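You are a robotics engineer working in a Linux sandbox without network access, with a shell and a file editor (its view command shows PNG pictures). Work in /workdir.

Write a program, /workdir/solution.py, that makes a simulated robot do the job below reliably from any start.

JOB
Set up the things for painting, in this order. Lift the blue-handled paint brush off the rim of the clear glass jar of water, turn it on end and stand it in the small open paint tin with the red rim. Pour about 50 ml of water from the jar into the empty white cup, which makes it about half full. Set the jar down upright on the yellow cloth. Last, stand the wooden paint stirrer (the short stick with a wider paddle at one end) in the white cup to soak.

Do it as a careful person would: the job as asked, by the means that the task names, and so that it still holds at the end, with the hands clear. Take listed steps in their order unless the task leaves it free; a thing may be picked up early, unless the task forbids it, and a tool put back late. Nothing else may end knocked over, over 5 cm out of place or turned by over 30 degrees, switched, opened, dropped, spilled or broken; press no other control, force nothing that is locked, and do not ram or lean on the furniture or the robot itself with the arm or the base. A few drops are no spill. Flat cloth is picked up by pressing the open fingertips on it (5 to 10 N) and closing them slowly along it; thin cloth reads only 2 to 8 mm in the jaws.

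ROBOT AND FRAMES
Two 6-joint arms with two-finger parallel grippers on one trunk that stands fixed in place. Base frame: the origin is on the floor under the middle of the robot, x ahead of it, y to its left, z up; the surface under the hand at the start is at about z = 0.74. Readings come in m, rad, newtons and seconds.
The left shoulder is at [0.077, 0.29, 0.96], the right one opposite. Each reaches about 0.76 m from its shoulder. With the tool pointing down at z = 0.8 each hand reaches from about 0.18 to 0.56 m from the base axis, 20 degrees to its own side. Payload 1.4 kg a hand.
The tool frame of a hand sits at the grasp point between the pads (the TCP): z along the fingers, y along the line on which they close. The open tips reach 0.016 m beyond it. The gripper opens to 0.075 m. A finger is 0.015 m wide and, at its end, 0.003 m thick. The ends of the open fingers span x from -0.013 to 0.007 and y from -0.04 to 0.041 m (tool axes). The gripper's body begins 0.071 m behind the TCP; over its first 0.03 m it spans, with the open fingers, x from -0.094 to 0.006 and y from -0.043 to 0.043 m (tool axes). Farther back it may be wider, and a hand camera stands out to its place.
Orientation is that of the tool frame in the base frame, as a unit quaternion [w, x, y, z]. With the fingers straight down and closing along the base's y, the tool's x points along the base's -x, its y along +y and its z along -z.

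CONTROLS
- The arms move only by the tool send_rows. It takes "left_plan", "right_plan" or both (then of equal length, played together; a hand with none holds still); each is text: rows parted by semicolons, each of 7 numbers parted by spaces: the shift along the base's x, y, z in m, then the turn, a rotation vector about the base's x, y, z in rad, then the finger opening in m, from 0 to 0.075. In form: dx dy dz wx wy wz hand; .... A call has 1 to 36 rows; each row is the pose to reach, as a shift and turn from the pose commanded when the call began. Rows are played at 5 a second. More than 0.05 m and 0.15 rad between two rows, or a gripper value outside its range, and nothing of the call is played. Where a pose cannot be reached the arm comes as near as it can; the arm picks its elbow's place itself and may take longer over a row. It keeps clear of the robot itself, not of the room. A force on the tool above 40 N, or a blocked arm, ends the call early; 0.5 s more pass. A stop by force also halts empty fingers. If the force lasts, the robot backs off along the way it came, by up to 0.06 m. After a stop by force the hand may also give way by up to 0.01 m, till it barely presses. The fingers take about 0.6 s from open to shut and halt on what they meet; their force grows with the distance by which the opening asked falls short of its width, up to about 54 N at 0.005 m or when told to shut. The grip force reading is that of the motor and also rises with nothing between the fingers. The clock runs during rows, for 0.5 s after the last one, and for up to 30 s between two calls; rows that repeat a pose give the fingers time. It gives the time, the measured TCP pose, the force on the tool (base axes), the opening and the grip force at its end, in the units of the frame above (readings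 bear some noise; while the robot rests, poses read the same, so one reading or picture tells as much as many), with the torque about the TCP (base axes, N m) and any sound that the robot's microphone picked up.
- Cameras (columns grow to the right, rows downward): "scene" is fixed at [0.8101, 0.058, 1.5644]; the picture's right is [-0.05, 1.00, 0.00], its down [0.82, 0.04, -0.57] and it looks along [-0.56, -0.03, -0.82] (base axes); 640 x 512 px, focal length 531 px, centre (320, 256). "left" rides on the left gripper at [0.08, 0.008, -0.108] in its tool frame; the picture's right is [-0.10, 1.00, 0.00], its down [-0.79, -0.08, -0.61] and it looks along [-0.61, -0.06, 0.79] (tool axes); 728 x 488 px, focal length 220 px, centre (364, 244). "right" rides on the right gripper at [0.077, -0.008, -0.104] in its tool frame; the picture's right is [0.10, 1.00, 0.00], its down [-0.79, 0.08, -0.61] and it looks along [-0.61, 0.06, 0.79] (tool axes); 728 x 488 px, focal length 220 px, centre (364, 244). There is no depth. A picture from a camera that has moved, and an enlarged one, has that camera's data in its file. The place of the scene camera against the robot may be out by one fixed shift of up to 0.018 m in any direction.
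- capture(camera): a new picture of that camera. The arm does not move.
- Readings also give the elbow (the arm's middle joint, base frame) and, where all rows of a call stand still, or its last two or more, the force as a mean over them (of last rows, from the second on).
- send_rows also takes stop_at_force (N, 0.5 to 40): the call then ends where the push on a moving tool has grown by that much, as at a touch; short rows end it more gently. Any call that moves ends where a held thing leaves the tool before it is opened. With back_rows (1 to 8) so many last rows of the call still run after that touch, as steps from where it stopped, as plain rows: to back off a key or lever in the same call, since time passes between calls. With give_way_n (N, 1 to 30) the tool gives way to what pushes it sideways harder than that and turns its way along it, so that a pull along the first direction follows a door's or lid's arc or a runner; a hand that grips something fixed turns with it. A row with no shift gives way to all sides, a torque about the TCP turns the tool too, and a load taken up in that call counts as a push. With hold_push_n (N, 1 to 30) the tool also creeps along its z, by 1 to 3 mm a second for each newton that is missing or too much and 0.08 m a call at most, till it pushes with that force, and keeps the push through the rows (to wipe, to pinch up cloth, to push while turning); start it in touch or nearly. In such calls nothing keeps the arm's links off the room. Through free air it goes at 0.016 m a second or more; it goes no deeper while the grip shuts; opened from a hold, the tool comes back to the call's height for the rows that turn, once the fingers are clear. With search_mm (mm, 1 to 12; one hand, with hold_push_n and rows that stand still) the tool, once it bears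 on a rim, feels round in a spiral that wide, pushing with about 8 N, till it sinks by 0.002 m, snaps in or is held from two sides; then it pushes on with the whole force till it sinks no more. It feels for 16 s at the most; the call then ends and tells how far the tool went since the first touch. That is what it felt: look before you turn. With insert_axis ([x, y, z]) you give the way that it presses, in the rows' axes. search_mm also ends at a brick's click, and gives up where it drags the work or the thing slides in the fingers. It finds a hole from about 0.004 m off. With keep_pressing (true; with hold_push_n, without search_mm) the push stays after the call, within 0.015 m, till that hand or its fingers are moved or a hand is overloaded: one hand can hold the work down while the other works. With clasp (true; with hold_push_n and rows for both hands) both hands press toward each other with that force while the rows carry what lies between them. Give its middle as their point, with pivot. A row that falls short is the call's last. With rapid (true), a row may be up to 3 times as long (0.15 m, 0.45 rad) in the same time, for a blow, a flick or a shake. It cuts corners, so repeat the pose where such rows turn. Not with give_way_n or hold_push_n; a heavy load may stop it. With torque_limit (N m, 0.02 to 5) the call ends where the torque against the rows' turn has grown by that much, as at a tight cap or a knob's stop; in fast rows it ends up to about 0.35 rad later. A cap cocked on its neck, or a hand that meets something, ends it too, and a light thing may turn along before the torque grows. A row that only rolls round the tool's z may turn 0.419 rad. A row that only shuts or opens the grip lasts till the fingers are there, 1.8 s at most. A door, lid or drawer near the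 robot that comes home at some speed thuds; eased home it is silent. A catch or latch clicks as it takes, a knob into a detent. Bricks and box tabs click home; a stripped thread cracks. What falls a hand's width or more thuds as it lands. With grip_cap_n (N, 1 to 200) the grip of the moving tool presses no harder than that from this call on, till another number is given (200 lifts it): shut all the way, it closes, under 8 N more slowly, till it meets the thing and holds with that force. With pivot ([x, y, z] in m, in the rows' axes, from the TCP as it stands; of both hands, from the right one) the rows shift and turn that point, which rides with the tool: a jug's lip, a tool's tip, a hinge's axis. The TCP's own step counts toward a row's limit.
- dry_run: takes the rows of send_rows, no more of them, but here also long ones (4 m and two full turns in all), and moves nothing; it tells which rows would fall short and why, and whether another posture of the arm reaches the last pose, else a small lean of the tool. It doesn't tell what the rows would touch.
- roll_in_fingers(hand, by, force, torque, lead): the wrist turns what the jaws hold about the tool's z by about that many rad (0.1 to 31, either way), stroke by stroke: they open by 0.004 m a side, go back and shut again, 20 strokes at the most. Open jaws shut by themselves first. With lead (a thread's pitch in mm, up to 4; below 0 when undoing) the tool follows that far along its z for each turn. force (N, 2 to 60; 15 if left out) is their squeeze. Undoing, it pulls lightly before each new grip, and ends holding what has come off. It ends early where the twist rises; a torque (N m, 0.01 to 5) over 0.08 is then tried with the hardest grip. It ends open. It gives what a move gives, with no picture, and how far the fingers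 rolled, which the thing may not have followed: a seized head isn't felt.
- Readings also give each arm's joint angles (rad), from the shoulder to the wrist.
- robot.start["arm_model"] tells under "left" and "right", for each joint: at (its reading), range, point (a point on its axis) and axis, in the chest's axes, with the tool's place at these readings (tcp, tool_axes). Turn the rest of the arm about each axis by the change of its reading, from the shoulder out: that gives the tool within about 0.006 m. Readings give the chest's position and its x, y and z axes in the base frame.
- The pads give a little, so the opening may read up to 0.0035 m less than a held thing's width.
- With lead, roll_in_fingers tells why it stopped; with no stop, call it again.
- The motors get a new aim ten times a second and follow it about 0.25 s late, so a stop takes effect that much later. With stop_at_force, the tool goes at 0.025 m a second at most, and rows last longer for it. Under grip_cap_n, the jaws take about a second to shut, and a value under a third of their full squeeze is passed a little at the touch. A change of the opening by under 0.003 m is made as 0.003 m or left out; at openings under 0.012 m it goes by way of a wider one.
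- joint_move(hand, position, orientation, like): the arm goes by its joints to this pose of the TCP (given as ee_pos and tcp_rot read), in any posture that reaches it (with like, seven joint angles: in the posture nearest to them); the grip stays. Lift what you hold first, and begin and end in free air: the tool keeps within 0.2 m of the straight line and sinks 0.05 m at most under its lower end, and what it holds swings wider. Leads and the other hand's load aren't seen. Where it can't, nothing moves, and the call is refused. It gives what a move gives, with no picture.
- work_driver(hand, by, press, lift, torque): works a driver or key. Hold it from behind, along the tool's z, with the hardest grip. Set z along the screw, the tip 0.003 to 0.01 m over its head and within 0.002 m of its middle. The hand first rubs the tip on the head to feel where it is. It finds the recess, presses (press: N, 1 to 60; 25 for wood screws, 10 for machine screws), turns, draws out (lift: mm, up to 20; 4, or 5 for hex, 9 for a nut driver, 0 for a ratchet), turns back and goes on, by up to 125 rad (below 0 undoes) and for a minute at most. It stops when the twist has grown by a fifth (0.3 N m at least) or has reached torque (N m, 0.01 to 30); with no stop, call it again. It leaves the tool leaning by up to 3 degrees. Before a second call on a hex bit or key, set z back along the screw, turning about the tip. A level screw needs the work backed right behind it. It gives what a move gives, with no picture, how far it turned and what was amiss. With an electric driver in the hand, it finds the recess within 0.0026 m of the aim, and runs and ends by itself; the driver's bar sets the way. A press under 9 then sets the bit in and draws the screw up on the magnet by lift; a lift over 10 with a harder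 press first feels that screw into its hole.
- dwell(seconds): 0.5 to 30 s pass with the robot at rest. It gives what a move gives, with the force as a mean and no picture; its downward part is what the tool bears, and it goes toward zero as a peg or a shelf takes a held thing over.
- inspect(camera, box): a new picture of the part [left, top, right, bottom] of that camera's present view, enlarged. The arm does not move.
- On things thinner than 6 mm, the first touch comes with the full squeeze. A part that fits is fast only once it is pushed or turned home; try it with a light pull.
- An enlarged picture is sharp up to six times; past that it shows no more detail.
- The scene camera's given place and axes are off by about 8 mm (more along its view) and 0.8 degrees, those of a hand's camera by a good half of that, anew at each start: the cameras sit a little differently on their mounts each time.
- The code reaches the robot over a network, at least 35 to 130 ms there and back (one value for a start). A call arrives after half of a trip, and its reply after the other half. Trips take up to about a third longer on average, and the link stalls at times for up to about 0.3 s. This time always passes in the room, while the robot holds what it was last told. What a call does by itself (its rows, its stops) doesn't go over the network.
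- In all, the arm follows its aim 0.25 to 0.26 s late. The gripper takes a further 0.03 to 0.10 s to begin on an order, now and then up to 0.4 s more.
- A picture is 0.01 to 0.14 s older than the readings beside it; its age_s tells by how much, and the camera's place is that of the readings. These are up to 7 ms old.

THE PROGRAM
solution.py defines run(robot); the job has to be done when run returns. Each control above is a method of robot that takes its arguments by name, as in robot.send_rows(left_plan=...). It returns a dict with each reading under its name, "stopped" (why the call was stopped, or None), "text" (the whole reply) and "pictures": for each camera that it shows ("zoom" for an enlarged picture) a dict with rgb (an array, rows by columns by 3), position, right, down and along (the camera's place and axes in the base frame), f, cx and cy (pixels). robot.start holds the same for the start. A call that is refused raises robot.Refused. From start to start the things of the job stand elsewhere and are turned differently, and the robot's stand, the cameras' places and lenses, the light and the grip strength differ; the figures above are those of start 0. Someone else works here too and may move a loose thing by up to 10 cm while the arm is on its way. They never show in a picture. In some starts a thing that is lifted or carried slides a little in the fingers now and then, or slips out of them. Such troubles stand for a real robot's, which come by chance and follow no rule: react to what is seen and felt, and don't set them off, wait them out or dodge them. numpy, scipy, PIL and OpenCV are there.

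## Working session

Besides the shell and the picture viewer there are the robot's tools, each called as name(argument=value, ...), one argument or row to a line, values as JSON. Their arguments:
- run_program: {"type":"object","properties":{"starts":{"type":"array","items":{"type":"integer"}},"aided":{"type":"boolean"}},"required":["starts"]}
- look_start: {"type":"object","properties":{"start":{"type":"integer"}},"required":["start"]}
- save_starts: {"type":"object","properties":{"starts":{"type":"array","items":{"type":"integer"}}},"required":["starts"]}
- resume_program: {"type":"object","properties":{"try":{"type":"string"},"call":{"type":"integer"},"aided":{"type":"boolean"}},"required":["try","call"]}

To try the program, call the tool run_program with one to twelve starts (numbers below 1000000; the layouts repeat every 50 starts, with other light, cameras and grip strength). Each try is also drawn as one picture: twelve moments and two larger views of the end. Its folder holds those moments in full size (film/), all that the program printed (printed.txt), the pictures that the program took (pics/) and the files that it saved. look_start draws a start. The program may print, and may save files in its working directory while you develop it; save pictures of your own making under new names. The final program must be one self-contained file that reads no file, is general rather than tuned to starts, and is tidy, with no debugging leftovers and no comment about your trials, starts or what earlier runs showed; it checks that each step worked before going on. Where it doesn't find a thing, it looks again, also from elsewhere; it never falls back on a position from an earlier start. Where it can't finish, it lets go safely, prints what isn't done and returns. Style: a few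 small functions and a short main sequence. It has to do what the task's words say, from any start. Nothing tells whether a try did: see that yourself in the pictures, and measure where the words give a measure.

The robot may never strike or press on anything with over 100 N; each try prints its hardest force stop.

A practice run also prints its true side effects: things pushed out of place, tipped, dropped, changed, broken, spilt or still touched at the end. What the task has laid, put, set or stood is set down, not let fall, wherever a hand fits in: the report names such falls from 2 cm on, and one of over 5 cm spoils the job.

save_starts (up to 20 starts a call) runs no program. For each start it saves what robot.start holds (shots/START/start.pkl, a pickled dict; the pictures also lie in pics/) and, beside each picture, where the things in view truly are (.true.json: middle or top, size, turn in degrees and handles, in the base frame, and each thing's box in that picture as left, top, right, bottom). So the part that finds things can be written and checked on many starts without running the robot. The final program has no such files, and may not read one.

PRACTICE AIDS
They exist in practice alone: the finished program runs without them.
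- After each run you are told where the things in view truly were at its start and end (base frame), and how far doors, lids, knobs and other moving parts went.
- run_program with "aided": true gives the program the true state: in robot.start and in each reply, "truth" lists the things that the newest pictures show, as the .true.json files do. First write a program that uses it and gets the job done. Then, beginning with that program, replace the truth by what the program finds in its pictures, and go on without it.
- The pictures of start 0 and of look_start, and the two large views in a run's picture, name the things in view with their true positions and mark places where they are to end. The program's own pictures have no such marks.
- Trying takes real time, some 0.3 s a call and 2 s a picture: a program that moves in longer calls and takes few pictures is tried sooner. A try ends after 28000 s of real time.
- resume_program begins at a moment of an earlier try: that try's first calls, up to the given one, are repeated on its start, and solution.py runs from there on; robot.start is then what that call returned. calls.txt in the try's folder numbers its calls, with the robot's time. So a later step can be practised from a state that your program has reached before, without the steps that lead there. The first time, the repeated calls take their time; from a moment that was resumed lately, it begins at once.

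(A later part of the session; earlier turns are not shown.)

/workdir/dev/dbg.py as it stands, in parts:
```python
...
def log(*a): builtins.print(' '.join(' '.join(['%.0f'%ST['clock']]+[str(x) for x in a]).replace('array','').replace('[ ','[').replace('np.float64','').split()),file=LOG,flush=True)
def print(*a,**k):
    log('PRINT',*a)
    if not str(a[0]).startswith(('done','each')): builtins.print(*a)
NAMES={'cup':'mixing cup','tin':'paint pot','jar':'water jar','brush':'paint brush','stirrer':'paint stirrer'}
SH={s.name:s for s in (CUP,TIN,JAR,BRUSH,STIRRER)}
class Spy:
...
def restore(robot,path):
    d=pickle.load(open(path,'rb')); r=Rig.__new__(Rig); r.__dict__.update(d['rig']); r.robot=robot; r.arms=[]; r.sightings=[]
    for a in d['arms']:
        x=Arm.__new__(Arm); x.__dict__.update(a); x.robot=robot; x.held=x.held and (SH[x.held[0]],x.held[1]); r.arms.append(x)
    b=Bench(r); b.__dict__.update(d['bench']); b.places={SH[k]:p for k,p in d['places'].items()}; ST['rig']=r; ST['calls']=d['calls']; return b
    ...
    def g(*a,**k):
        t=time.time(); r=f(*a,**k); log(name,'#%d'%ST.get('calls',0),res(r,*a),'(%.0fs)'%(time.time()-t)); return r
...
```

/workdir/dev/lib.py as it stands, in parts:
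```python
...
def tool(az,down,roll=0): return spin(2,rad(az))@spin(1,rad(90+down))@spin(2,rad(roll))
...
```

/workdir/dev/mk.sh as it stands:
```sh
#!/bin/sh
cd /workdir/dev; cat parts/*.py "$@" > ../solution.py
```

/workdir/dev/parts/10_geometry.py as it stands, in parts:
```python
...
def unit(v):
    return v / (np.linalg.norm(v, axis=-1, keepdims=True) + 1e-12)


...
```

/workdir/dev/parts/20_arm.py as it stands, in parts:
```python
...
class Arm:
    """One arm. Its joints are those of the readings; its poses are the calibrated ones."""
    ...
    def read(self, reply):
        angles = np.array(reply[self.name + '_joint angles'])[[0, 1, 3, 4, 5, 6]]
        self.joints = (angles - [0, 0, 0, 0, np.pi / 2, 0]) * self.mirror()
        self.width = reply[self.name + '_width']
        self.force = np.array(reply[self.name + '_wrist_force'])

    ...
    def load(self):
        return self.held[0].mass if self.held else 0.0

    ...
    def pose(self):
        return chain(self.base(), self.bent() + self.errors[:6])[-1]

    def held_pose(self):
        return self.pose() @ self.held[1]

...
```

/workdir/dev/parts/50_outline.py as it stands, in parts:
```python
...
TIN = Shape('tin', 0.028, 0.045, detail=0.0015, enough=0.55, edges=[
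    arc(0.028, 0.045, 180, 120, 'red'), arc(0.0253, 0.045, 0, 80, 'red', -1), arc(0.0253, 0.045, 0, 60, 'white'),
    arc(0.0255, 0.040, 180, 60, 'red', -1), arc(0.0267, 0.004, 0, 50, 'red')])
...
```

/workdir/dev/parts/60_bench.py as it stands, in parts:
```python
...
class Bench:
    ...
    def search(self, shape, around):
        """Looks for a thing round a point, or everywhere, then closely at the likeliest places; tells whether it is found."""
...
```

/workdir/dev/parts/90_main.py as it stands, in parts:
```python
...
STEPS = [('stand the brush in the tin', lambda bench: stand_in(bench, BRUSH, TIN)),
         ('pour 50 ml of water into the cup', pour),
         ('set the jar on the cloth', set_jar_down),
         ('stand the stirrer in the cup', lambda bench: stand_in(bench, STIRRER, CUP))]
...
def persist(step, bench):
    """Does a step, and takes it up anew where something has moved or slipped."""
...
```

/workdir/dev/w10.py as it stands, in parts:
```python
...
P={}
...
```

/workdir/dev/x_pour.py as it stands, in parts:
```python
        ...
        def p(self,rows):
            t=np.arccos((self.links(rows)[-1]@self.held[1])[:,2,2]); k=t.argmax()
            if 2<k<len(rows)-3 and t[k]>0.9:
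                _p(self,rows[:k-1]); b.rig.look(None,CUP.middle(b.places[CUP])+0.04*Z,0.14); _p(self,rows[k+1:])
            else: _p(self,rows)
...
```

```bash
cd /workdir/runs && for d in 043* 044*; do echo $d; grep -E "^\S+ (T |touch_down|grip|reach)" $d/log.txt | cut -c1-150 | tail -22; done; for s in 125 126 130; do echo $s; grep -nE "CHECKPOINT holding brush|touch_down|travel|fit brush" 045_start$s/log.txt | head -24 | tail -14 | cut -c1-170; done
```

```text
043_start108
205 reach #132 ((0.001775293732197307), 'left', ([0.4, 0.4, 1.7]), 'w7.3', ([-1.1, 0.1, 1.1])) (3s)
210 reach #138 ((0.0014454918977357609), 'left', ([-1.1, 0.9, -0.3]), 'w7.3', ([-1.8, 2.8, -0.1])) (5s)
221 touch_down #147 (True, ([406.9, 273.7, 738.9]), ([-1.8, 1.1, 3. ])) (65s)
223 reach #149 ((0.0016278369771665175), 'left', ([-1.3, 0.3, -0.9]), 'w7.3', ([1.9, -2.1, -0.1])) (11s)
225 grip #150 w15.4 (8s)
226 grip #151 w33.6 (2s)
044_start108
204 reach #132 ((0.001025819419700947), 'left', ([-0.4, 0.9, 0.1]), 'w7.3', ([0.7, -0.5, 1.3])) (3s)
208 T 93 [391. 261. 868.] 0.788 tin [393. 256.] tcp [392.5 263.3 928.1] pitch 20.1 w7
209 T 93 [395. 259. 869.] 0.789 tin [393. 256.] tcp [395.6 261.1 928.9] pitch 19.8 w7
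209 reach #140 ((0.0019795296210268183), 'left', ([-1.8, 0.2, -0.7]), 'w7.3', ([-2.7, 3.9, -0.1])) (8s)
211 T 93 [391. 260. 839.] 0.76 tin [393. 256.] tcp [392.8 261.3 900.4] pitch 20.1 w7
213 T 93 [406. 275. 837.] 0.757 tin [399. 263.] tcp [407.5 277.6 897.5] pitch 20.1 w7
214 T 93 [406. 274. 833.] 0.754 tin [399. 263.] tcp [407.5 276.5 894.2] pitch 20.2 w7
216 T 93 [405. 275. 832.] 0.753 tin [399. 263.] tcp [406.3 277.2 892.6] pitch 20.1 w7
217 T 93 [405. 275. 828.] 0.749 tin [399. 263.] tcp [406.9 277.8 889. ] pitch 20.1 w7
218 T 93 [404. 275. 825.] 0.746 tin [399. 263.] tcp [405.6 277.1 885.6] pitch 20.1 w7
219 T 93 [405. 275. 823.] 0.744 tin [399. 263.] tcp [406. 277.1 883.7] pitch 20.0 w7
220 T 94 [404. 274. 823.] 0.744 tin [399. 263.] tcp [406. 276.2 883.7] pitch 19.4 w7
220 touch_down #156 (True, ([405.5, 274.4, 740.4]), ([-0.7, 0.6, 4.4])) (46s)
222 T 93 [405. 274. 824.] 0.745 tin [399. 263.] tcp [406.3 275.1 884.6] pitch 19.6 w7
223 T 93 [406. 273. 827.] 0.748 tin [399. 263.] tcp [406.8 275.8 887.6] pitch 19.6 w7
223 reach #160 ((0.0012579671036600985), 'left', ([-0.8, 0.3, -0.9]), 'w7.3', ([2.2, -2.6, -0.7])) (7s)
224 T 93 [406. 272. 823.] 0.744 tin [399. 263.] tcp [405.3 276.7 886. ] pitch 19.6 w15
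224 grip #162 w15.4 (5s)
226 T 133 [383. 232. 805.] 0.743 tin [399. 263.] tcp [405.4 276.7 887. ] pitch 19.4 w34
226 grip #164 w33.6 (5s)
125
20:85 fit brush v59 0.53/2.8 (s77/10 l11/9 r0/10) d [0.3 0.5 1. ] 0 tilt 93 err [-62.6 -36.2 -62.6] 15 0.821
21:85 fit brush v59 0.55/2.2 (s77/7 l1/6 r14/9) d [-0.3 0.1 0.2] 2 tilt 75 err [-67. 16. -68.4] 15 0.821
38:85 fit brush v87 0.78/3.0 (s78/10 l75/10 r80/10) d [-0.2 -0. 0. ] 0 tilt 91 err [-3.2 1.7 1. ] 15 0.821
39:85 fit brush v87 0.63/3.0 (s65/10 l53/10 r63/10) d [2.4 49. -0.7] 1 tilt 89 err [-1.5 50.7 0.3] 15 0.821
41:154 travel #111 ('left', ([-16.3, 28.1, 84.1, 59.6, 19.9, 70.8])) (6s)
42:154 fit brush v90 0.75/3.0 (s81/10 l69/10 r69/10) d [5.8 -1.3 0. ] 2 tilt 91 err [-0.2 0.4 1. ] 15 0.821
43:154 fit brush v90 0.70/2.8 (s67/10 l75/8 r68/10) d [1.4 50.7 -0.7] 1 tilt 89 err [-1. 52.4 0.3] 15 0.821
44:154 fit brush v90 0.76/3.0 (s81/10 l73/10 r65/10) d [-1.9 -1.6 2.8] 2 tilt 93 err [-0.7 -0.4 0. ] 15 0.821
45:154 fit brush v90 0.70/2.8 (s66/10 l82/8 r49/10) d [1.7 0.4 1.4] 1 tilt 86 err [-1.5 50.1 -1.5] 15 0.821
47:159 fit brush v93 0.73/3.0 (s80/10 l66/10 r77/10) d [-0.5 1.8 -0. ] 0 tilt 91 err [-0.3 2.1 1. ] 15 0.821
48:159 fit brush v93 0.69/2.8 (s67/10 l73/8 r67/10) d [1.4 52. -0.7] 1 tilt 89 err [-0.7 52.3 0.3] 15 0.821
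49:159 fit brush v93 0.73/3.0 (s81/10 l67/10 r64/10) d [-1.8 -1.3 2.8] 2 tilt 93 err [-0.7 -0.1 0.2] 15 0.821
50:159 fit brush v93 0.68/2.8 (s65/10 l78/8 r50/10) d [1.1 0.3 0.6] 1 tilt 86 err [-1.5 50. -1.7] 15 0.821
53:168 CHECKPOINT holding brush 121 377MB
126
20:86 fit brush v56 0.56/2.8 (s79/10 l14/10 r3/8) d [-0.1 1.2 2. ] 2 tilt 117 err [-4. -34.2 -45.5] 15 0.821
21:86 fit brush v56 0.71/2.5 (s76/9 l60/8 r60/8) d [1.6 0.6 2. ] 1 tilt 85 err [10.7 50.4 -4.2] 15 0.821
22:86 fit brush v59 0.49/2.9 (s72/10 l-0/10 r1/9) d [7.4 0.3 -0. ] 4 tilt 91 err [-15.6 -72.5 -84. ] 15 0.821
23:86 fit brush v59 0.35/2.8 (s50/10 l3/10 r2/9) d [-1.8 50.9 -0.7] 3 tilt 89 err [-15.9 -22.2 -84.7] 15 0.821
24:86 fit brush v59 0.56/2.9 (s78/10 l15/10 r2/9) d [1.4 0.2 1.3] 3 tilt 114 err [-3. -32.7 -43.3] 15 0.821
25:86 fit brush v59 0.57/2.4 (s85/8 l2/8 r2/9) d [1.8 1.6 2.6] 2 tilt 69 err [-9.3 11.3 -64. ] 15 0.821
40:86 fit brush v86 0.74/3.0 (s71/10 l76/10 r82/10) d [-0.2 0.4 -0. ] 0 tilt 91 err [11.2 5.1 1. ] 15 0.821
41:86 fit brush v86 0.57/3.0 (s56/10 l52/10 r69/10) d [2.1 51. -0.7] 1 tilt 89 err [11.4 55.7 0.3] 15 0.821
42:86 fit brush v86 0.74/3.0 (s73/10 l81/10 r68/10) d [0.3 -2.7 2.9] 2 tilt 93 err [11.1 1.5 -1.2] 15 0.821
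43:86 fit brush v86 0.61/2.9 (s68/9 l48/10 r50/10) d [-2.3 -5.2 -9.8] 5 tilt 85 err [10.7 50.1 -4.8] 15 0.821
45:158 travel #110 ('left', ([-21.4, 36.4, 72.6, 66. , 20.7, 66. ])) (8s)
46:158 fit brush v89 0.67/2.5 (s72/5 l61/10 r77/10) d [4.2 -0.9 0. ] 1 tilt 91 err [13.6 4.2 1. ] 15 0.821
47:158 fit brush v89 0.61/2.4 (s47/6 l70/8 r68/10) d [2.8 49.4 -0.7] 1 tilt 89 err [12.3 54.5 0.3] 15 0.821
48:158 fit brush v89 0.75/2.3 (s96/3 l69/10 r65/10) d [-2.7 -3.3 -0.8] 2 tilt 94 err [11.6 -0.3 -0.4] 15 0.821
130
20:86 fit brush v61 0.58/3.0 (s81/10 l17/10 r9/10) d [-2.1 -1.4 0.5] 3 tilt 105 err [-37. 102.4 -63.8] 15 0.821
21:86 fit brush v61 0.63/2.9 (s91/10 l6/9 r3/10) d [1.5 -0.4 -0.2] 0 tilt 85 err [-20.7 19.8 -26.1] 15 0.821
36:86 fit brush v88 0.86/3.0 (s91/10 l70/10 r84/10) d [-0.1 -0.1 -0. ] 0 tilt 89 err [-10.1 2. 0.3] 15 0.821
37:86 fit brush v88 0.71/3.0 (s79/10 l45/10 r66/10) d [2. 50. 0.7] 1 tilt 91 err [-9.4 52. 1. ] 15 0.821
39:154 travel #112 ('left', ([-17.6, 28.4, 83.1, 59.5, 17.9, 73.6])) (6s)
40:154 fit brush v91 0.80/3.0 (s90/10 l70/10 r78/10) d [2.9 0.4 0. ] 1 tilt 89 err [-8. 2.4 0.3] 15 0.821
41:154 fit brush v91 0.74/2.8 (s80/10 l70/8 r63/10) d [1.5 50.1 0.7] 0 tilt 91 err [-8.4 52.1 1. ] 15 0.821
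43:157 fit brush v94 0.77/3.0 (s89/10 l64/10 r76/10) d [-0. -0.7 -0. ] 0 tilt 89 err [-8.2 1.7 0.3] 15 0.821
44:157 fit brush v94 0.78/2.6 (s96/8 l66/9 r63/10) d [0.2 49.6 0.7] 1 tilt 91 err [-8.5 52. 1. ] 15 0.821
47:164 CHECKPOINT holding brush 122 379MB
49:175 travel #124 ('left', ([14.3, 25.5, 112.5, 38. , 68.6, -90.1])) (19s)
50:175 fit brush v97 0.69/1.7 (s73/8 l94/2 r23/7) d [-0.8 -2.1 1.2] 0 tilt 1 err [-8.7 -0.5 2.4] 88 0.815
51:175 fit brush v97 0.71/1.7 (s77/8 l60/2 r61/7) d [-2.4 4. -11.1] 0 tilt 1 err [-10.3 5.7 -9.9] 88 0.815
52:175 fit brush v97 0.79/1.8 (s86/8 l94/2 r33/8) d [-2.4 8. -8.1] 7 tilt 7 err [-7.8 0.4 -7.5] 88 0.815
```

View /workdir/runs/045_start126/film.png

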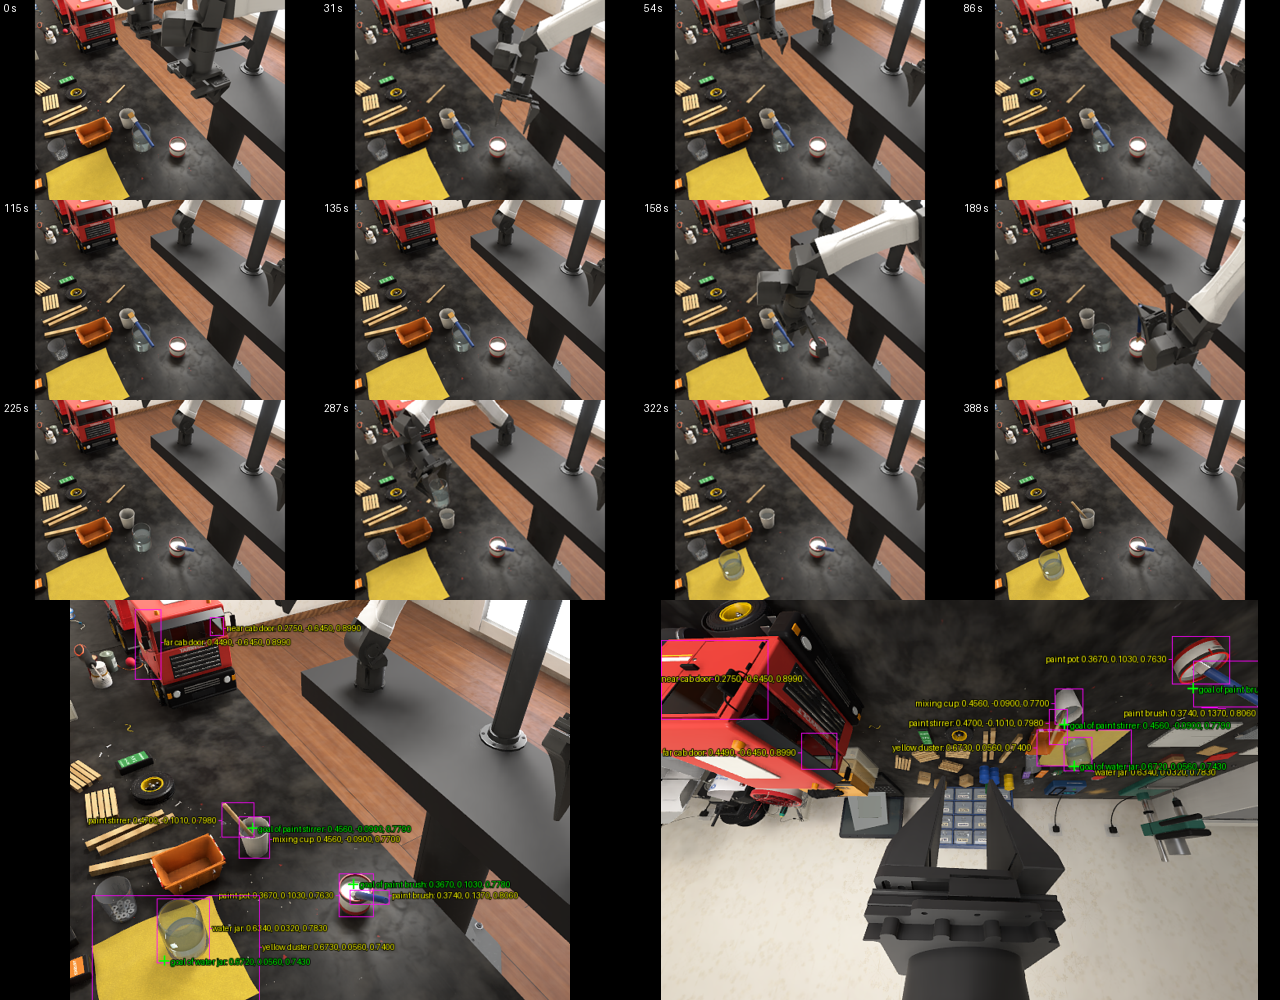

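```bash
cd /workdir/dev && cat lib.py | head -50; cat > z1.py <<'E'
import pickle,glob,sys,re,numpy as np
np.set_printoptions(precision=1,suppress=True,linewidth=200)
rows=[]
for d in sorted(glob.glob('/workdir/runs/0[34][0-9]_start*')):
    try: D=pickle.load(open(d+'/dbg.pkl','rb'))
    except Exception: continue
    F=[f for f in D['fits'] if f['shape']=='brush' and f.get('truth')]
    if not F or not glob.glob(d+'/ck*.pkl'): continue
    cks=[pickle.load(open(c,'rb')) for c in sorted(glob.glob(d+'/ck*.pkl'),key=lambda c:int(re.search(r'ck(\d+)',c)[1]))]
    h=[(c,a) for c in cks for a in c['arms'] if a['held'] and a['held'][0]=='brush']
    if len(h)!=1: continue
    c,a=h[0]; 
    up=[f for f in F if f['prior'][2,2]>0.97 and f['truth']['foot_top_z'][0]>0.77]
    if not up: continue
    f=up[0]; i=[x['name'] for x in c['arms']].index(a['name']); tool=f['tools'][i]; P=tool@a['held'][1]
    last=[g for g in F if g['views'][0]<f['views'][0]]; v=last[-1]['views'][0]; last=[g for g in last if g['views'][0]==v]
    end=[g for g in F if g['truth']['foot_top_z'][0]<0.75]
    if not rows: print(f['truth'])
    rows.append(1)
    print(d[-12:],a['name'][0],'slope',[round(90-np.degrees(np.arccos(g['pose'][2,2])),1) for g in last],[round(g['each'][0],2) for g in last],'lie',last[0]['truth']['tilt'],'est %.1f'%np.degrees(np.arccos(P[2,0])),'true',f['truth']['tilt'],'end',end and end[0]['truth']['tilt'],'z.x %.1f'%(tool[:3,2]@P[:3,0]),'xup %.1f'%tool[2,0],'pitch %.0f'%np.degrees(np.arcsin(-tool[2,2])))
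E
python z1.py
```

```text
import glob,pickle,json,time,sys,os
exec(''.join(open(f).read() for f in sorted(glob.glob('/workdir/dev/parts/*.py'))))
np.set_printoptions(precision=2,suppress=True,linewidth=200)
def tool(az,down,roll=0): return spin(2,rad(az))@spin(1,rad(90+down))@spin(2,rad(roll))
def dv(d):
    v=View({'rgb':d['rgb'],'f':1,'cx':0,'cy':0},d['pose']); v.lens=d['lens']; return v
def bgr(v): return np.clip(v.rgb[:,:,::-1],0,255).astype(np.uint8).copy()
def sheet(ims,cols,name='m0.png',size=None):
    h,w=size or (max(i.shape[0] for i in ims),max(i.shape[1] for i in ims)); rows=(len(ims)+cols-1)//cols
    S=np.zeros((rows*h,cols*w,3),np.uint8)
    for k,i in enumerate(ims):
        if size: f=min(h/i.shape[0],w/i.shape[1]); i=cv2.resize(i,(int(i.shape[1]*f),int(i.shape[0]*f)),interpolation=cv2.INTER_AREA)
        S[k//cols*h:k//cols*h+i.shape[0],k%cols*w:k%cols*w+i.shape[1]]=i
    cv2.imwrite('/workdir/dev/'+name,S)
def draw(im,v,shape,pose,col=(0,255,0),k=1):
    foot,axis=pose[:3,3],pose[:3,2]
    ac=unit(np.cross(v.eye-foot,axis)); B=np.stack([axis,ac,np.cross(axis,ac)])
    for p,n,t in shape.edges:
        for u in v.project(foot+p@B): cv2.circle(im,(int(round((u[0]+.5)*k*4-2)),int(round((u[1]+.5)*k*4-2))),5,col,-1,cv2.LINE_AA,2)
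    return im

def truth(s,cam='scene'):
    d=json.load(open(glob.glob(f'/workdir/shots/{s}/pics/*{cam}.true.json')[0])); d=d if isinstance(d,list) else d.get('things',d)
    return {t['name']:t for t in d}
def startview(s,cam='scene'):
    p=pickle.load(open(f'/workdir/shots/{s}/start.pkl','rb'))['pictures'][cam]; return View(p,stated_pose(p),colour_cast(View(p,stated_pose(p))))
NAMES={'cup':'mixing cup','tin':'paint pot','jar':'water jar','brush':'paint brush','stirrer':'paint stirrer'}
SH={s.name:s for s in (CUP,TIN,JAR,BRUSH,STIRRER)}
class Run:
    def __init__(s,name):
        s.dir=glob.glob(f'/workdir/runs/{name}')[0]; d=pickle.load(open(s.dir+'/dbg.pkl','rb')); s.meta={v['n']:v for v in d['views']}; s.fits=d['fits']
    def view(s,n):
        m=s.meta[n]; v=dv(dict(rgb=cv2.imread(s.dir+'/v%03d.jpg'%n)[:,:,::-1],pose=m['pose'],lens=m['lens'])); v.cam=m['cam']; v.weight=m.get('weight',1); o=cv2.imread(s.dir+'/o%03d.png'%n,0) if os.path.exists(s.dir+'/o%03d.png'%n) else None; v.open=v.open if o is None else o.astype(np.float32)/255; return v
    def show(s,ns,over=True):
        out=[]
        for n in ns:
            v=s.view(n); im=bgr(v); im=cv2.drawContours(im,cv2.findContours((v.open==0).astype(np.uint8),cv2.RETR_LIST,2)[0],-1,(255,0,255),1) if over else im; F=[f for f in s.fits if n in f['views']]
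            if F and over: f=max(F,key=lambda f:max(f['each'])); draw(im,v,SH[f['shape']],f['pose'])
            cv2.putText(im,'%d %s'%(n,v.cam),(5,30),0,1,(0,255,255),2); out.append(im)
        return out
{'name': 'paint brush', 'centre': [0.32, 0.173, 0.892], 'size': [0.158, 0.018, 0.012], 'yaw': 56.0, 'tilt': 90, 'foot_top_z': [0.813, 0.971]}
/034_start70 l slope [np.float64(-0.8), np.float64(0.8)] [np.float64(0.8), np.float64(0.73)] lie 15 est 89.4 true 90 end 90 z.x -0.9 xup 0.9 pitch 20
/034_start75 l slope [np.float64(-0.8), np.float64(0.8)] [np.float64(0.75), np.float64(0.7)] lie 15 est 88.9 true 88 end 90 z.x -0.9 xup 0.9 pitch 21
/034_start76 l slope [np.float64(-0.8), np.float64(0.8), np.float64(-3.1), np.float64(4.3)] [np.float64(0.7), np.float64(0.63), np.float64(0.72), np.float64(0.61)] lie 15 est 88.9 true 89 end 90 z.x -0.9 xup 0.9 pitch 21
/034_start77 l slope [np.float64(-0.8), np.float64(0.8)] [np.float64(0.91), np.float64(0.77)] lie 15 est 89.4 true 89 end 90 z.x -0.9 xup -0.9 pitch 20
/034_start78 l slope [np.float64(-0.8), np.float64(0.8), np.float64(-2.4), np.float64(-1.8)] [np.float64(0.66), np.float64(0.59), np.float64(0.67), np.float64(0.59)] lie 15 est 89.2 true 89 end 90 z.x -0.9 xup 0.9 pitch 31
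/034_start79 l slope [np.float64(-0.8), np.float64(0.8)] [np.float64(0.76), np.float64(0.65)] lie 15 est 88.8 true 89 end 90 z.x -0.9 xup 0.9 pitch 22
/034_start80 l slope [np.float64(-0.8), np.float64(0.8), np.float64(-3.2), np.float64(4.9)] [np.float64(0.74), np.float64(0.63), np.float64(0.73), np.float64(0.62)] lie 15 est 89.6 true 90 end 90 z.x -0.9 xup 0.9 pitch 20
/035_start81 l slope [np.float64(0.8), np.float64(-0.8), np.float64(-0.2), np.float64(-0.9)] [np.float64(0.72), np.float64(0.76), np.float64(0.72), np.float64(0.76)] lie 15 est 89.4 true 88 end 90 z.x -0.9 xup 0.9 pitch 20
/035_start82 l slope [np.float64(0.8), np.float64(-0.8)] [np.float64(0.76), np.float64(0.76)] lie 15 est 89.4 true 88 end 90 z.x -0.9 xup 0.9 pitch 21
/035_start83 l slope [np.float64(-0.8), np.float64(0.8), np.float64(-3.0), np.float64(2.8)] [np.float64(0.7), np.float64(0.65), np.float64(0.75), np.float64(0.66)] lie 15 est 89.3 true 89 end 90 z.x -0.9 xup 0.9 pitch 21
/035_start84 l slope [np.float64(0.8), np.float64(-0.8)] [np.float64(0.75), np.float64(0.71)] lie 15 est 89.4 true 108 end 132 z.x -0.9 xup 0.9 pitch 21
/035_start85 l slope [np.float64(-0.8), np.float64(0.8)] [np.float64(0.8), np.float64(0.72)] lie 15 est 89.2 true 89 end 90 z.x -0.9 xup 0.9 pitch 21
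/035_start86 l slope [np.float64(-0.8), np.float64(0.8), np.float64(-2.4), np.float64(2.9)] [np.float64(0.69), np.float64(0.63), np.float64(0.71), np.float64(0.62)] lie 15 est 89.4 true 89 end 90 z.x -0.9 xup 0.9 pitch 30
/035_start87 l slope [np.float64(0.8), np.float64(-0.8), np.float64(-2.8), np.float64(-0.7)] [np.float64(0.72), np.float64(0.7), np.float64(0.73), np.float64(0.7)] lie 15 est 89.2 true 88 end 90 z.x -0.9 xup 0.9 pitch 31
/036_start50 l slope [np.float64(-0.8), np.float64(0.8), np.float64(-3.4), np.float64(4.7)] [np.float64(0.75), np.float64(0.67), np.float64(0.75), np.float64(0.66)] lie 15 est 89.8 true 90 end 90 z.x -0.9 xup 0.9 pitch 21
/036_start51 l slope [np.float64(-0.8), np.float64(0.8), np.float64(-3.4), np.float64(4.5)] [np.float64(0.74), np.float64(0.62), np.float64(0.75), np.float64(0.61)] lie 15 est 89.0 true 89 end 90 z.x -0.9 xup 0.9 pitch 21
/036_start52 l slope [np.float64(-0.8), np.float64(0.8), np.float64(-2.4), np.float64(1.7)] [np.float64(0.74), np.float64(0.71), np.float64(0.76), np.float64(0.7)] lie 15 est 89.1 true 89 end 90 z.x -0.9 xup 0.9 pitch 31
/036_start86 l slope [np.float64(-0.8), np.float64(0.8), np.float64(-2.3), np.float64(3.0)] [np.float64(0.68), np.float64(0.62), np.float64(0.7), np.float64(0.6)] lie 15 est 89.4 true 90 end 87 z.x -0.9 xup 0.9 pitch 30
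/036_start87 l slope [np.float64(0.8), np.float64(-0.8), np.float64(-1.2), np.float64(-0.2)] [np.float64(0.73), np.float64(0.7), np.float64(0.73), np.float64(0.71)] lie 15 est 88.9 true 87 end 44 z.x -0.9 xup 0.9 pitch 31
/036_start88 l slope [np.float64(-0.8), np.float64(0.8)] [np.float64(0.78), np.float64(0.7)] lie 15 est 89.1 true 89 end 90 z.x -0.9 xup 0.9 pitch 21
/036_start89 l slope [np.float64(-4.7), np.float64(4.7)] [np.float64(0.77), np.float64(0.64)] lie 15 est 89.6 true 93 end 134 z.x -0.9 xup -0.9 pitch 21
/037_start53 l slope [np.float64(0.8), np.float64(-0.8), np.float64(-0.4), np.float64(-1.5)] [np.float64(0.74), np.float64(0.73), np.float64(0.74), np.float64(0.73)] lie 15 est 89.1 true 110 end 90 z.x -0.9 xup 0.9 pitch 21
/037_start54 l slope [np.float64(-0.8), np.float64(0.8)] [np.float64(0.85), np.float64(0.73)] lie 15 est 90.1 true 90 end 90 z.x -0.9 xup -0.9 pitch 30
/037_start55 l slope [np.float64(0.8), np.float64(-0.8), np.float64(0.7), np.float64(-1.4)] [np.float64(0.75), np.float64(0.73), np.float64(0.75), np.float64(0.73)] lie 15 est 89.3 true 88 end 90 z.x -0.9 xup 0.9 pitch 21
/037_start56 l slope [np.float64(-0.8), np.float64(0.8)] [np.float64(0.8), np.float64(0.72)] lie 15 est 88.9 true 89 end 90 z.x -0.9 xup 0.9 pitch 21
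/037_start57 l slope [np.float64(0.8), np.float64(-0.8)] [np.float64(0.75), np.float64(0.69)] lie 15 est 89.2 true 88 end 90 z.x -0.9 xup 0.9 pitch 21
/037_start58 l slope [np.float64(-0.8), np.float64(0.8)] [np.float64(0.78), np.float64(0.7)] lie 15 est 89.4 true 89 end 90 z.x -0.9 xup 0.9 pitch 21
/037_start59 l slope [np.float64(-0.8), np.float64(0.8)] [np.float64(0.75), np.float64(0.66)] lie 15 est 89.4 true 92 end 131 z.x -0.9 xup 0.9 pitch 30
038_start110 l slope [np.float64(-0.8), np.float64(0.8), np.float64(-2.8), np.float64(3.5)] [np.float64(0.72), np.float64(0.65), np.float64(0.71), np.float64(0.62)] lie 15 est 89.6 true 91 end 90 z.x -0.9 xup 0.9 pitch 30
038_start111 l slope [np.float64(-0.8), np.float64(0.8)] [np.float64(0.79), np.float64(0.69)] lie 15 est 89.1 true 90 end 90 z.x -0.9 xup 0.9 pitch 21
038_start112 l slope [np.float64(0.8), np.float64(-0.8), np.float64(-2.8), np.float64(-0.3)] [np.float64(0.75), np.float64(0.74), np.float64(0.73), np.float64(0.74)] lie 15 est 89.4 true 88 end 90 z.x -0.9 xup 0.9 pitch 20
038_start113 l slope [np.float64(0.8), np.float64(-0.8), np.float64(-3.6), np.float64(-2.1)] [np.float64(0.68), np.float64(0.72), np.float64(0.66), np.float64(0.72)] lie 15 est 89.4 true 88 end 90 z.x -0.9 xup 0.9 pitch 21
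038_start114 l slope [np.float64(-0.8), np.float64(0.8), np.float64(-2.1), np.float64(3.5)] [np.float64(0.72), np.float64(0.6), np.float64(0.73), np.float64(0.59)] lie 15 est 89.1 true 89 end 90 z.x -0.9 xup 0.9 pitch 30
038_start115 l slope [np.float64(-0.8), np.float64(0.8)] [np.float64(0.75), np.float64(0.66)] lie 15 est 89.4 true 89 end 90 z.x -0.9 xup 0.9 pitch 20
038_start116 l slope [np.float64(-0.8), np.float64(0.8)] [np.float64(0.86), np.float64(0.64)] lie 15 est 89.4 true 89 end [] z.x -0.9 xup -0.9 pitch 21
038_start117 l slope [np.float64(-0.8), np.float64(0.8), np.float64(-6.3), np.float64(-1.8)] [np.float64(0.71), np.float64(0.59), np.float64(0.74), np.float64(0.6)] lie 15 est 89.5 true 90 end 132 z.x -0.9 xup 0.9 pitch 20
040_start100 l slope [np.float64(-0.8), np.float64(0.8)] [np.float64(0.93), np.float64(0.75)] lie 15 est 90.1 true 90 end 90 z.x -0.9 xup -0.9 pitch 20
040_start101 l slope [np.float64(-0.8), np.float64(0.8), np.float64(-1.6), np.float64(1.3)] [np.float64(0.75), np.float64(0.64), np.float64(0.74), np.float64(0.63)] lie 15 est 89.2 true 89 end 90 z.x -0.9 xup 0.9 pitch 21
040_start102 l slope [np.float64(-0.8), np.float64(0.8), np.float64(-0.2), np.float64(-0.7)] [np.float64(0.71), np.float64(0.75), np.float64(0.72), np.float64(0.76)] lie 15 est 89.3 true 89 end 90 z.x -0.9 xup 0.9 pitch 31
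040_start103 l slope [np.float64(0.8), np.float64(-0.8)] [np.float64(0.76), np.float64(0.68)] lie 15 est 89.1 true 88 end 90 z.x -0.9 xup 0.9 pitch 21
040_start104 l slope [np.float64(0.8), np.float64(-0.8)] [np.float64(0.89), np.float64(0.72)] lie 15 est 89.8 true 88 end 90 z.x -0.9 xup -0.9 pitch 30
040_start105 l slope [np.float64(0.8), np.float64(-0.8), np.float64(-3.0), np.float64(3.3)] [np.float64(0.71), np.float64(0.72), np.float64(0.75), np.float64(0.71)] lie 15 est 88.9 true 88 end 90 z.x -0.9 xup 0.9 pitch 21
040_start106 l slope [np.float64(-0.8), np.float64(0.8), np.float64(-3.7), np.float64(5.9)] [np.float64(0.65), np.float64(0.6), np.float64(0.68), np.float64(0.6)] lie 15 est 88.8 true 89 end 90 z.x -0.9 xup 0.9 pitch 21
040_start107 l slope [np.float64(-0.8), np.float64(0.8), np.float64(-6.2), np.float64(-30.9)] [np.float64(0.69), np.float64(0.58), np.float64(0.77), np.float64(0.5)] lie 15 est 89.1 true 89 end 90 z.x -0.9 xup 0.9 pitch 21
042_start108 l slope [np.float64(-4.0), np.float64(4.0), np.float64(-2.8), np.float64(-14.0)] [np.float64(0.66), np.float64(0.58), np.float64(0.66), np.float64(0.65)] lie 15 est 90.1 true 93 end 134 z.x -0.9 xup -0.9 pitch 20
042_start109 l slope [np.float64(0.8), np.float64(-0.8), np.float64(-0.1), np.float64(-1.7)] [np.float64(0.74), np.float64(0.73), np.float64(0.75), np.float64(0.75)] lie 15 est 89.4 true 88 end 90 z.x -0.9 xup 0.9 pitch 30
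042_start118 l slope [np.float64(-0.8), np.float64(0.8)] [np.float64(0.87), np.float64(0.64)] lie 15 est 89.5 true 89 end 90 z.x -0.9 xup -0.9 pitch 20
042_start119 l slope [np.float64(-0.8), np.float64(0.8), np.float64(-2.9), np.float64(2.5)] [np.float64(0.73), np.float64(0.68), np.float64(0.74), np.float64(0.63)] lie 15 est 89.1 true 89 end 90 z.x -0.9 xup 0.9 pitch 31
042_start120 l slope [np.float64(0.8), np.float64(-0.8)] [np.float64(0.79), np.float64(0.73)] lie 15 est 89.1 true 88 end 132 z.x -0.9 xup 0.9 pitch 20
042_start121 l slope [np.float64(-0.8), np.float64(0.8), np.float64(-3.3), np.float64(5.1)] [np.float64(0.73), np.float64(0.65), np.float64(0.76), np.float64(0.67)] lie 15 est 89.6 true 89 end 90 z.x -0.9 xup 0.9 pitch 21
042_start122 l slope [np.float64(-0.8), np.float64(0.8), np.float64(-2.1), np.float64(5.8)] [np.float64(0.74), np.float64(0.65), np.float64(0.75), np.float64(0.65)] lie 15 est 89.6 true 90 end 90 z.x -0.9 xup 0.9 pitch 21
042_start123 l slope [np.float64(0.8), np.float64(-0.8)] [np.float64(0.9), np.float64(0.63)] lie 15 est 89.8 true 88 end 90 z.x -1.0 xup -1.0 pitch 10
045_start124 l slope [np.float64(-0.8), np.float64(0.8)] [np.float64(0.89), np.float64(0.81)] lie 15 est 89.6 true 89 end 90 z.x -0.9 xup -0.9 pitch 31
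045_start125 l slope [np.float64(-0.8), np.float64(0.8), np.float64(-2.7), np.float64(3.8)] [np.float64(0.73), np.float64(0.69), np.float64(0.73), np.float64(0.68)] lie 15 est 89.0 true 89 end 131 z.x -0.9 xup 0.9 pitch 20
045_start126 l slope [np.float64(-0.8), np.float64(0.8), np.float64(-4.2), np.float64(-2.8)] [np.float64(0.67), np.float64(0.58), np.float64(0.7), np.float64(0.58)] lie 15 est 89.5 true 89 end 131 z.x -0.9 xup 0.9 pitch 20
045_start127 l slope [np.float64(-0.8), np.float64(0.8)] [np.float64(0.92), np.float64(0.69)] lie 15 est 89.8 true 90 end 90 z.x -0.9 xup -0.9 pitch 20
045_start128 l slope [np.float64(-0.8), np.float64(0.8)] [np.float64(0.77), np.float64(0.7)] lie 15 est 89.2 true 89 end 90 z.x -0.9 xup 0.9 pitch 31
045_start129 l slope [np.float64(0.8), np.float64(-0.8)] [np.float64(0.78), np.float64(0.78)] lie 15 est 89.0 true 88 end 90 z.x -0.9 xup 0.9 pitch 22
045_start130 l slope [np.float64(0.8), np.float64(-0.8)] [np.float64(0.77), np.float64(0.78)] lie 15 est 89.6 true 88 end 132 z.x -0.9 xup 0.9 pitch 20
045_start131 l slope [np.float64(0.8), np.float64(-0.8)] [np.float64(0.76), np.float64(0.7)] lie 15 est 89.1 true 88 end 90 z.x -0.9 xup 0.9 pitch 21
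```

```bash
cd /workdir/dev && cat > x_b.py <<'EOT'


def experiment(robot):
    import glob
    best=[]
    for c in glob.glob('/workdir/runs/0[34]*/ck*.pkl'):
        d=pickle.load(open(c,'rb'))
        if any(a['held'] and a['held'][0]=='brush' for a in d['arms']):
            a=Arm(robot,'left'); best.append((abs(a.joints-d['arms'][0]['joints']).max(),c))
    c=min(best)[1]; log(min(best))
    b=restore(robot,c); ST['bench']=b
    for a in b.rig.arms: a.read(robot.start)
    old=Arm.send
    def send(self,rows,**k):
        r=old(self,rows,**k)
        if np.linalg.norm((self.pose()-b.places[TIN])[:2,3])<0.04 and self.pose()[2,3]<0.93:
            robot.capture(camera='scene'); t=ST['truth']['paint brush']; p=ST['truth']['paint pot']; P=self.pose()
            d=unit(P[:3,2]*(X+Y)); F=np.stack([d,np.cross(Z,d),Z]); o=np.array(p['centre'])*(X+Y); ST.setdefault('o',o); ST.setdefault('F',F); F=ST['F']
            H=self.held_pose() if self.held else P
            log('T',t['tilt'],'est %.1f'%np.degrees(np.arccos(H[2,0])),'mid',F@(np.array(t['centre'])-o)*1e3,t['foot_top_z'][0],'tin',(F@(o-ST['o']))[:2]*1e3,'tcp',F@(P[:3,3]-b.places[TIN][:3,3]*(X+Y))*1e3,'w%.0f'%(self.width*1e3))
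        return r
    Arm.send=send
    persist(STEPS[0][1],b); t=ST['truth']['paint brush']; print('brush',t['tilt'],t['centre'])
EOT
./mk.sh dbg.py x_b.py; grep -h "CHECKPOINT holding brush" ../runs/045_start12[56]/log.txt ../runs/045_start130/log.txt
```

```text
168 CHECKPOINT holding brush 121 377MB
174 CHECKPOINT holding brush 122 377MB
164 CHECKPOINT holding brush 122 379MB
```

resume_program(
  try="045_start125",
  call=121,
  aided=true,
)

```text
start 125: the program ran to its end; ended at 168 s after 0 calls; force stops 0; side effects: brush is still touched; picture: runs/046_start125/film.png
truly, at the start (base frame, m): paint brush middle [0.456, 0.071, 0.83], turned -90.0 degrees; paint pot middle [0.376, 0.143, 0.763], turned 159.0 degrees; water jar middle [0.455, 0.07, 0.782], turned -90.0 degrees; mixing cup middle [0.432, -0.056, 0.77], turned -120.0 degrees; yellow duster middle [0.673, 0.106, 0.74], its own corners [[0.573, 0.21, 0.741], [0.567, 0.012, 0.741], [0.766, 0.006, 0.742], [0.772, 0.203, 0.741]], 100% lying open; paint stirrer middle [0.407, -0.259, 0.744], turned 54.0 degrees; model skip middle [0.58, -0.045, 0.763], turned 0.0 degrees; stray screw middle [0.53, 0.305, 0.742], turned -35.0 degrees; spare wheel middle [0.57, -0.295, 0.751], turned -90.0 degrees; model timber middle [0.635, -0.188, 0.747], turned -85.0 degrees; model timber middle [0.65, -0.21, 0.747], turned -86.0 degrees; model timber middle [0.66, -0.125, 0.747], turned -104.0 degrees
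truly, at the end (base frame, m): paint brush middle [0.457, 0.071, 0.87], turned -88.0 degrees; paint pot middle [0.376, 0.143, 0.763], turned 159.0 degrees; water jar middle [0.455, 0.07, 0.782], turned -90.0 degrees; mixing cup middle [0.432, -0.056, 0.77], turned -120.0 degrees; yellow duster middle [0.673, 0.106, 0.74], its own corners [[0.573, 0.21, 0.741], [0.567, 0.012, 0.741], [0.766, 0.006, 0.742], [0.772, 0.203, 0.741]], 100% lying open; paint stirrer middle [0.407, -0.259, 0.744], turned 54.0 degrees; stray screw middle [0.53, 0.305, 0.742], turned -35.0 degrees; model skip middle [0.58, -0.045, 0.763], turned 0.0 degrees; spare floor panel middle [0.595, 0.4, 0.744], turned -90.0 degrees; near cab door middle [0.275, -0.595, 0.899], turned to 0.0 degrees (shut 0.0, open 80.0); cup of nuts middle [0.705, -0.035, 0.77], turned -90.0 degrees; model timber middle [0.66, -0.125, 0.747], turned -104.0 degrees; far cab door middle [0.449, -0.595, 0.899], turned to 0.0 degrees (shut 0.0, open 80.0); stray screw middle [0.514, 0.493, 0.742], turned -111.0 degrees; orange battery middle [0.81, 0.04, 0.75], turned -96.0 degrees; tail light board middle [0.825, 0.12, 0.747], turned -90.0 degrees
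truly, parts that move: near cab door turns from 0 (shut) to 80 (open) degrees: 0 at the start, 0 to 0 on the way, 0 at the end; far cab door turns from 0 (shut) to 80 (open) degrees: 0 at the start, 0 to 0 on the way, 0 at the end; truck front wheels turns from 0 (shut) to 360 (open) degrees: -0 at the start, -0 to -0 on the way, -0 at the end
n experiment
    a=Arm(robot,'left'); best.append((abs(a.joints-d['arms'][0]['joints']).max(),c))
  File "solution.py", line 185, in __init__
    self.stated_mount = inv(stated_tool) @ stated_pose(robot.start['pictures'][name])
                                                       ~~~~~~~~~~~~~~~~~~~~~~~^^^^^^
KeyError: 'left'
```

resume_program(
  try="045_start126",
  call=122,
  aided=true,
)

```text
start 126: the program ran to its end; ended at 174 s after 0 calls; force stops 0; side effects: brush is still touched; picture: runs/047_start126/film.png
truly, at the start (base frame, m): paint brush middle [0.456, 0.021, 0.83], turned -90.0 degrees; paint pot middle [0.367, 0.103, 0.763], turned -107.0 degrees; water jar middle [0.455, 0.02, 0.782], turned -90.0 degrees; mixing cup middle [0.456, -0.09, 0.77], turned -156.0 degrees; yellow duster middle [0.673, 0.056, 0.74], its own corners [[0.573, 0.16, 0.741], [0.567, -0.038, 0.741], [0.766, -0.044, 0.742], [0.772, 0.153, 0.741]], 100% lying open; paint stirrer middle [0.426, -0.268, 0.744], turned 30.0 degrees; model skip middle [0.58, -0.095, 0.763], turned 0.0 degrees; spare wheel middle [0.57, -0.345, 0.751], turned -90.0 degrees; model timber middle [0.635, -0.238, 0.747], turned -85.0 degrees
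truly, at the end (base frame, m): paint brush middle [0.455, 0.021, 0.87], turned -90.0 degrees; paint pot middle [0.367, 0.103, 0.763], turned -107.0 degrees; water jar middle [0.455, 0.02, 0.782], turned -90.0 degrees; mixing cup middle [0.456, -0.09, 0.77], turned -156.0 degrees; yellow duster middle [0.673, 0.056, 0.74], its own corners [[0.573, 0.16, 0.741], [0.567, -0.038, 0.741], [0.766, -0.044, 0.742], [0.772, 0.153, 0.741]], 100% lying open; paint stirrer middle [0.426, -0.268, 0.744], turned 30.0 degrees; model skip middle [0.58, -0.095, 0.763], turned 0.0 degrees; spare floor panel middle [0.595, 0.35, 0.744], turned -90.0 degrees; cup of nuts middle [0.705, -0.085, 0.77], turned -90.0 degrees; model timber middle [0.66, -0.175, 0.747], turned -104.0 degrees; near cab door middle [0.275, -0.645, 0.899], turned to 0.0 degrees (shut 0.0, open 80.0); orange battery middle [0.81, -0.01, 0.75], turned -96.0 degrees; tail light board middle [0.825, 0.07, 0.747], turned -90.0 degrees; model timber middle [0.635, -0.238, 0.747], turned -85.0 degrees; purple battery middle [0.82, -0.07, 0.75], turned -81.0 degrees; model timber middle [0.65, -0.26, 0.747], turned -86.0 degrees
truly, parts that move: near cab door turns from 0 (shut) to 80 (open) degrees: 0 at the start, 0 to 0 on the way, 0 at the end; far cab door turns from 0 (shut) to 80 (open) degrees: 0 at the start, 0 to 0 on the way, 0 at the end
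n experiment
    a=Arm(robot,'left'); best.append((abs(a.joints-d['arms'][0]['joints']).max(),c))
  File "solution.py", line 185, in __init__
    self.stated_mount = inv(stated_tool) @ stated_pose(robot.start['pictures'][name])
                                                       ~~~~~~~~~~~~~~~~~~~~~~~^^^^^^
KeyError: 'left'
```

resume_program(
  try="045_start130",
  call=122,
  aided=true,
)

```text
start 130: the program ran to its end; ended at 164 s after 0 calls; force stops 0; side effects: brush is still touched; picture: runs/048_start130/film.png
truly, at the start (base frame, m): paint brush middle [0.456, 0.071, 0.83], turned -90.0 degrees; paint pot middle [0.449, 0.224, 0.763], turned -157.0 degrees; water jar middle [0.455, 0.07, 0.782], turned -90.0 degrees; mixing cup middle [0.47, -0.12, 0.77], turned -176.0 degrees; yellow duster middle [0.673, 0.106, 0.74], its own corners [[0.573, 0.21, 0.741], [0.567, 0.012, 0.741], [0.766, 0.006, 0.742], [0.772, 0.203, 0.741]], 100% lying open; paint stirrer middle [0.319, -0.163, 0.744], turned 169.0 degrees; stray screw middle [0.532, -0.107, 0.742], turned -106.0 degrees; model skip middle [0.58, -0.045, 0.763], turned 0.0 degrees; spare wheel middle [0.57, -0.295, 0.751], turned -90.0 degrees; model timber middle [0.635, -0.188, 0.747], turned -85.0 degrees; model timber middle [0.65, -0.21, 0.747], turned -86.0 degrees; model timber middle [0.66, -0.125, 0.747], turned -104.0 degrees
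truly, at the end (base frame, m): paint brush middle [0.456, 0.072, 0.869], turned -89.0 degrees; paint pot middle [0.449, 0.224, 0.763], turned -157.0 degrees; water jar middle [0.455, 0.07, 0.782], turned -90.0 degrees; mixing cup middle [0.47, -0.12, 0.77], turned -176.0 degrees; yellow duster middle [0.673, 0.106, 0.74], its own corners [[0.573, 0.21, 0.741], [0.567, 0.012, 0.741], [0.766, 0.006, 0.742], [0.772, 0.203, 0.741]], 100% lying open; paint stirrer middle [0.319, -0.163, 0.744], turned 169.0 degrees; model skip middle [0.58, -0.045, 0.763], turned 0.0 degrees; stray screw middle [0.532, -0.107, 0.742], turned -106.0 degrees; spare floor panel middle [0.595, 0.4, 0.744], turned -90.0 degrees; cup of nuts middle [0.705, -0.035, 0.77], turned -90.0 degrees; near cab door middle [0.275, -0.595, 0.899], turned to 0.0 degrees (shut 0.0, open 80.0); model timber middle [0.66, -0.125, 0.747], turned -104.0 degrees; far cab door middle [0.449, -0.595, 0.899], turned to 0.0 degrees (shut 0.0, open 80.0); orange battery middle [0.81, 0.04, 0.75], turned -96.0 degrees; tail light board middle [0.825, 0.12, 0.747], turned -90.0 degrees; model timber middle [0.635, -0.188, 0.747], turned -85.0 degrees
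truly, parts that move: far cab door turns from 0 (shut) to 80 (open) degrees: 0 at the start, 0 to 0 on the way, 0 at the end; truck front wheels turns from 0 (shut) to 360 (open) degrees: -0 at the start, -0 to -0 on the way, -0 at the end; near cab door turns from 0 (shut) to 80 (open) degrees: 0 at the start, 0 to 0 on the way, 0 at the end
n experiment
    a=Arm(robot,'left'); best.append((abs(a.joints-d['arms'][0]['joints']).max(),c))
  File "solution.py", line 185, in __init__
    self.stated_mount = inv(stated_tool) @ stated_pose(robot.start['pictures'][name])
                                                       ~~~~~~~~~~~~~~~~~~~~~~~^^^^^^
KeyError: 'left'
```

```bash
cd /workdir/runs && for d in 04[678]*; do echo $d; grep -E "^\S+ (T |touch_down|grip)" $d/log.txt | cut -c1-150 | head -22; done
```

```text
046_start125
047_start126
048_start130
```

```bash
cd /workdir/dev && python - <<'E'
s=open('x_b.py').read()
s=s.replace("a=Arm(robot,'left'); best","a=Arm.__new__(Arm); a.name='left'; a.side=-1; a.read(robot.start); best")
open('x_b.py','w').write(s)
E
./mk.sh dbg.py x_b.py; grep -n "Arm.__new__" x_b.py
```

```text
9:            a=Arm.__new__(Arm); a.name='left'; a.side=-1; a.read(robot.start); best.append((abs(a.joints-d['arms'][0]['joints']).max(),c))
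```

resume_program(
  try="045_start130",
  call=122,
  aided=true,
)

```text
start 130: the program ran to its end; ended at 211 s after 47 calls; force stops 0; side effects: none; picture: runs/049_start130/film.png
truly, at the start (base frame, m): paint brush middle [0.456, 0.071, 0.83], turned -90.0 degrees; paint pot middle [0.449, 0.224, 0.763], turned -157.0 degrees; water jar middle [0.455, 0.07, 0.782], turned -90.0 degrees; mixing cup middle [0.47, -0.12, 0.77], turned -176.0 degrees; yellow duster middle [0.673, 0.106, 0.74], its own corners [[0.573, 0.21, 0.741], [0.567, 0.012, 0.741], [0.766, 0.006, 0.742], [0.772, 0.203, 0.741]], 100% lying open; paint stirrer middle [0.319, -0.163, 0.744], turned 169.0 degrees; stray screw middle [0.532, -0.107, 0.742], turned -106.0 degrees; model skip middle [0.58, -0.045, 0.763], turned 0.0 degrees; spare wheel middle [0.57, -0.295, 0.751], turned -90.0 degrees; model timber middle [0.635, -0.188, 0.747], turned -85.0 degrees; model timber middle [0.65, -0.21, 0.747], turned -86.0 degrees; model timber middle [0.66, -0.125, 0.747], turned -104.0 degrees
truly, at the end (base frame, m): paint brush middle [0.453, 0.205, 0.823], turned 118.0 degrees; paint pot middle [0.449, 0.221, 0.763], turned -157.0 degrees; water jar middle [0.455, 0.07, 0.782], turned -90.0 degrees; mixing cup middle [0.47, -0.12, 0.77], turned -176.0 degrees; yellow duster middle [0.673, 0.106, 0.74], its own corners [[0.573, 0.21, 0.741], [0.567, 0.012, 0.741], [0.766, 0.006, 0.742], [0.772, 0.203, 0.741]], 100% lying open; paint stirrer middle [0.319, -0.163, 0.744], turned 169.0 degrees; near cab door middle [0.275, -0.595, 0.899], turned to 0.0 degrees (shut 0.0, open 80.0); far cab door middle [0.449, -0.595, 0.899], turned to 0.0 degrees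 (shut 0.0, open 80.0); model truck middle [0.362, -0.807, 0.885], turned -90.0 degrees; stray screw middle [0.53, 0.305, 0.742], turned -35.0 degrees; truck front wheels middle [0.362, -0.615, 0.783], turned to -0.0 degrees (shut 0.0, open 360.0)
truly, parts that move: near cab door turns from 0 (shut) to 80 (open) degrees: 0 at the start, 0 to 0 on the way, 0 at the end; far cab door turns from 0 (shut) to 80 (open) degrees: 0 at the start, 0 to 0 on the way, 0 at the end; truck front wheels turns from 0 (shut) to 360 (open) degrees: -0 at the start, -0 to -0 on the way, -0 at the end
brush 90 [0.453, 0.205, 0.823]
```

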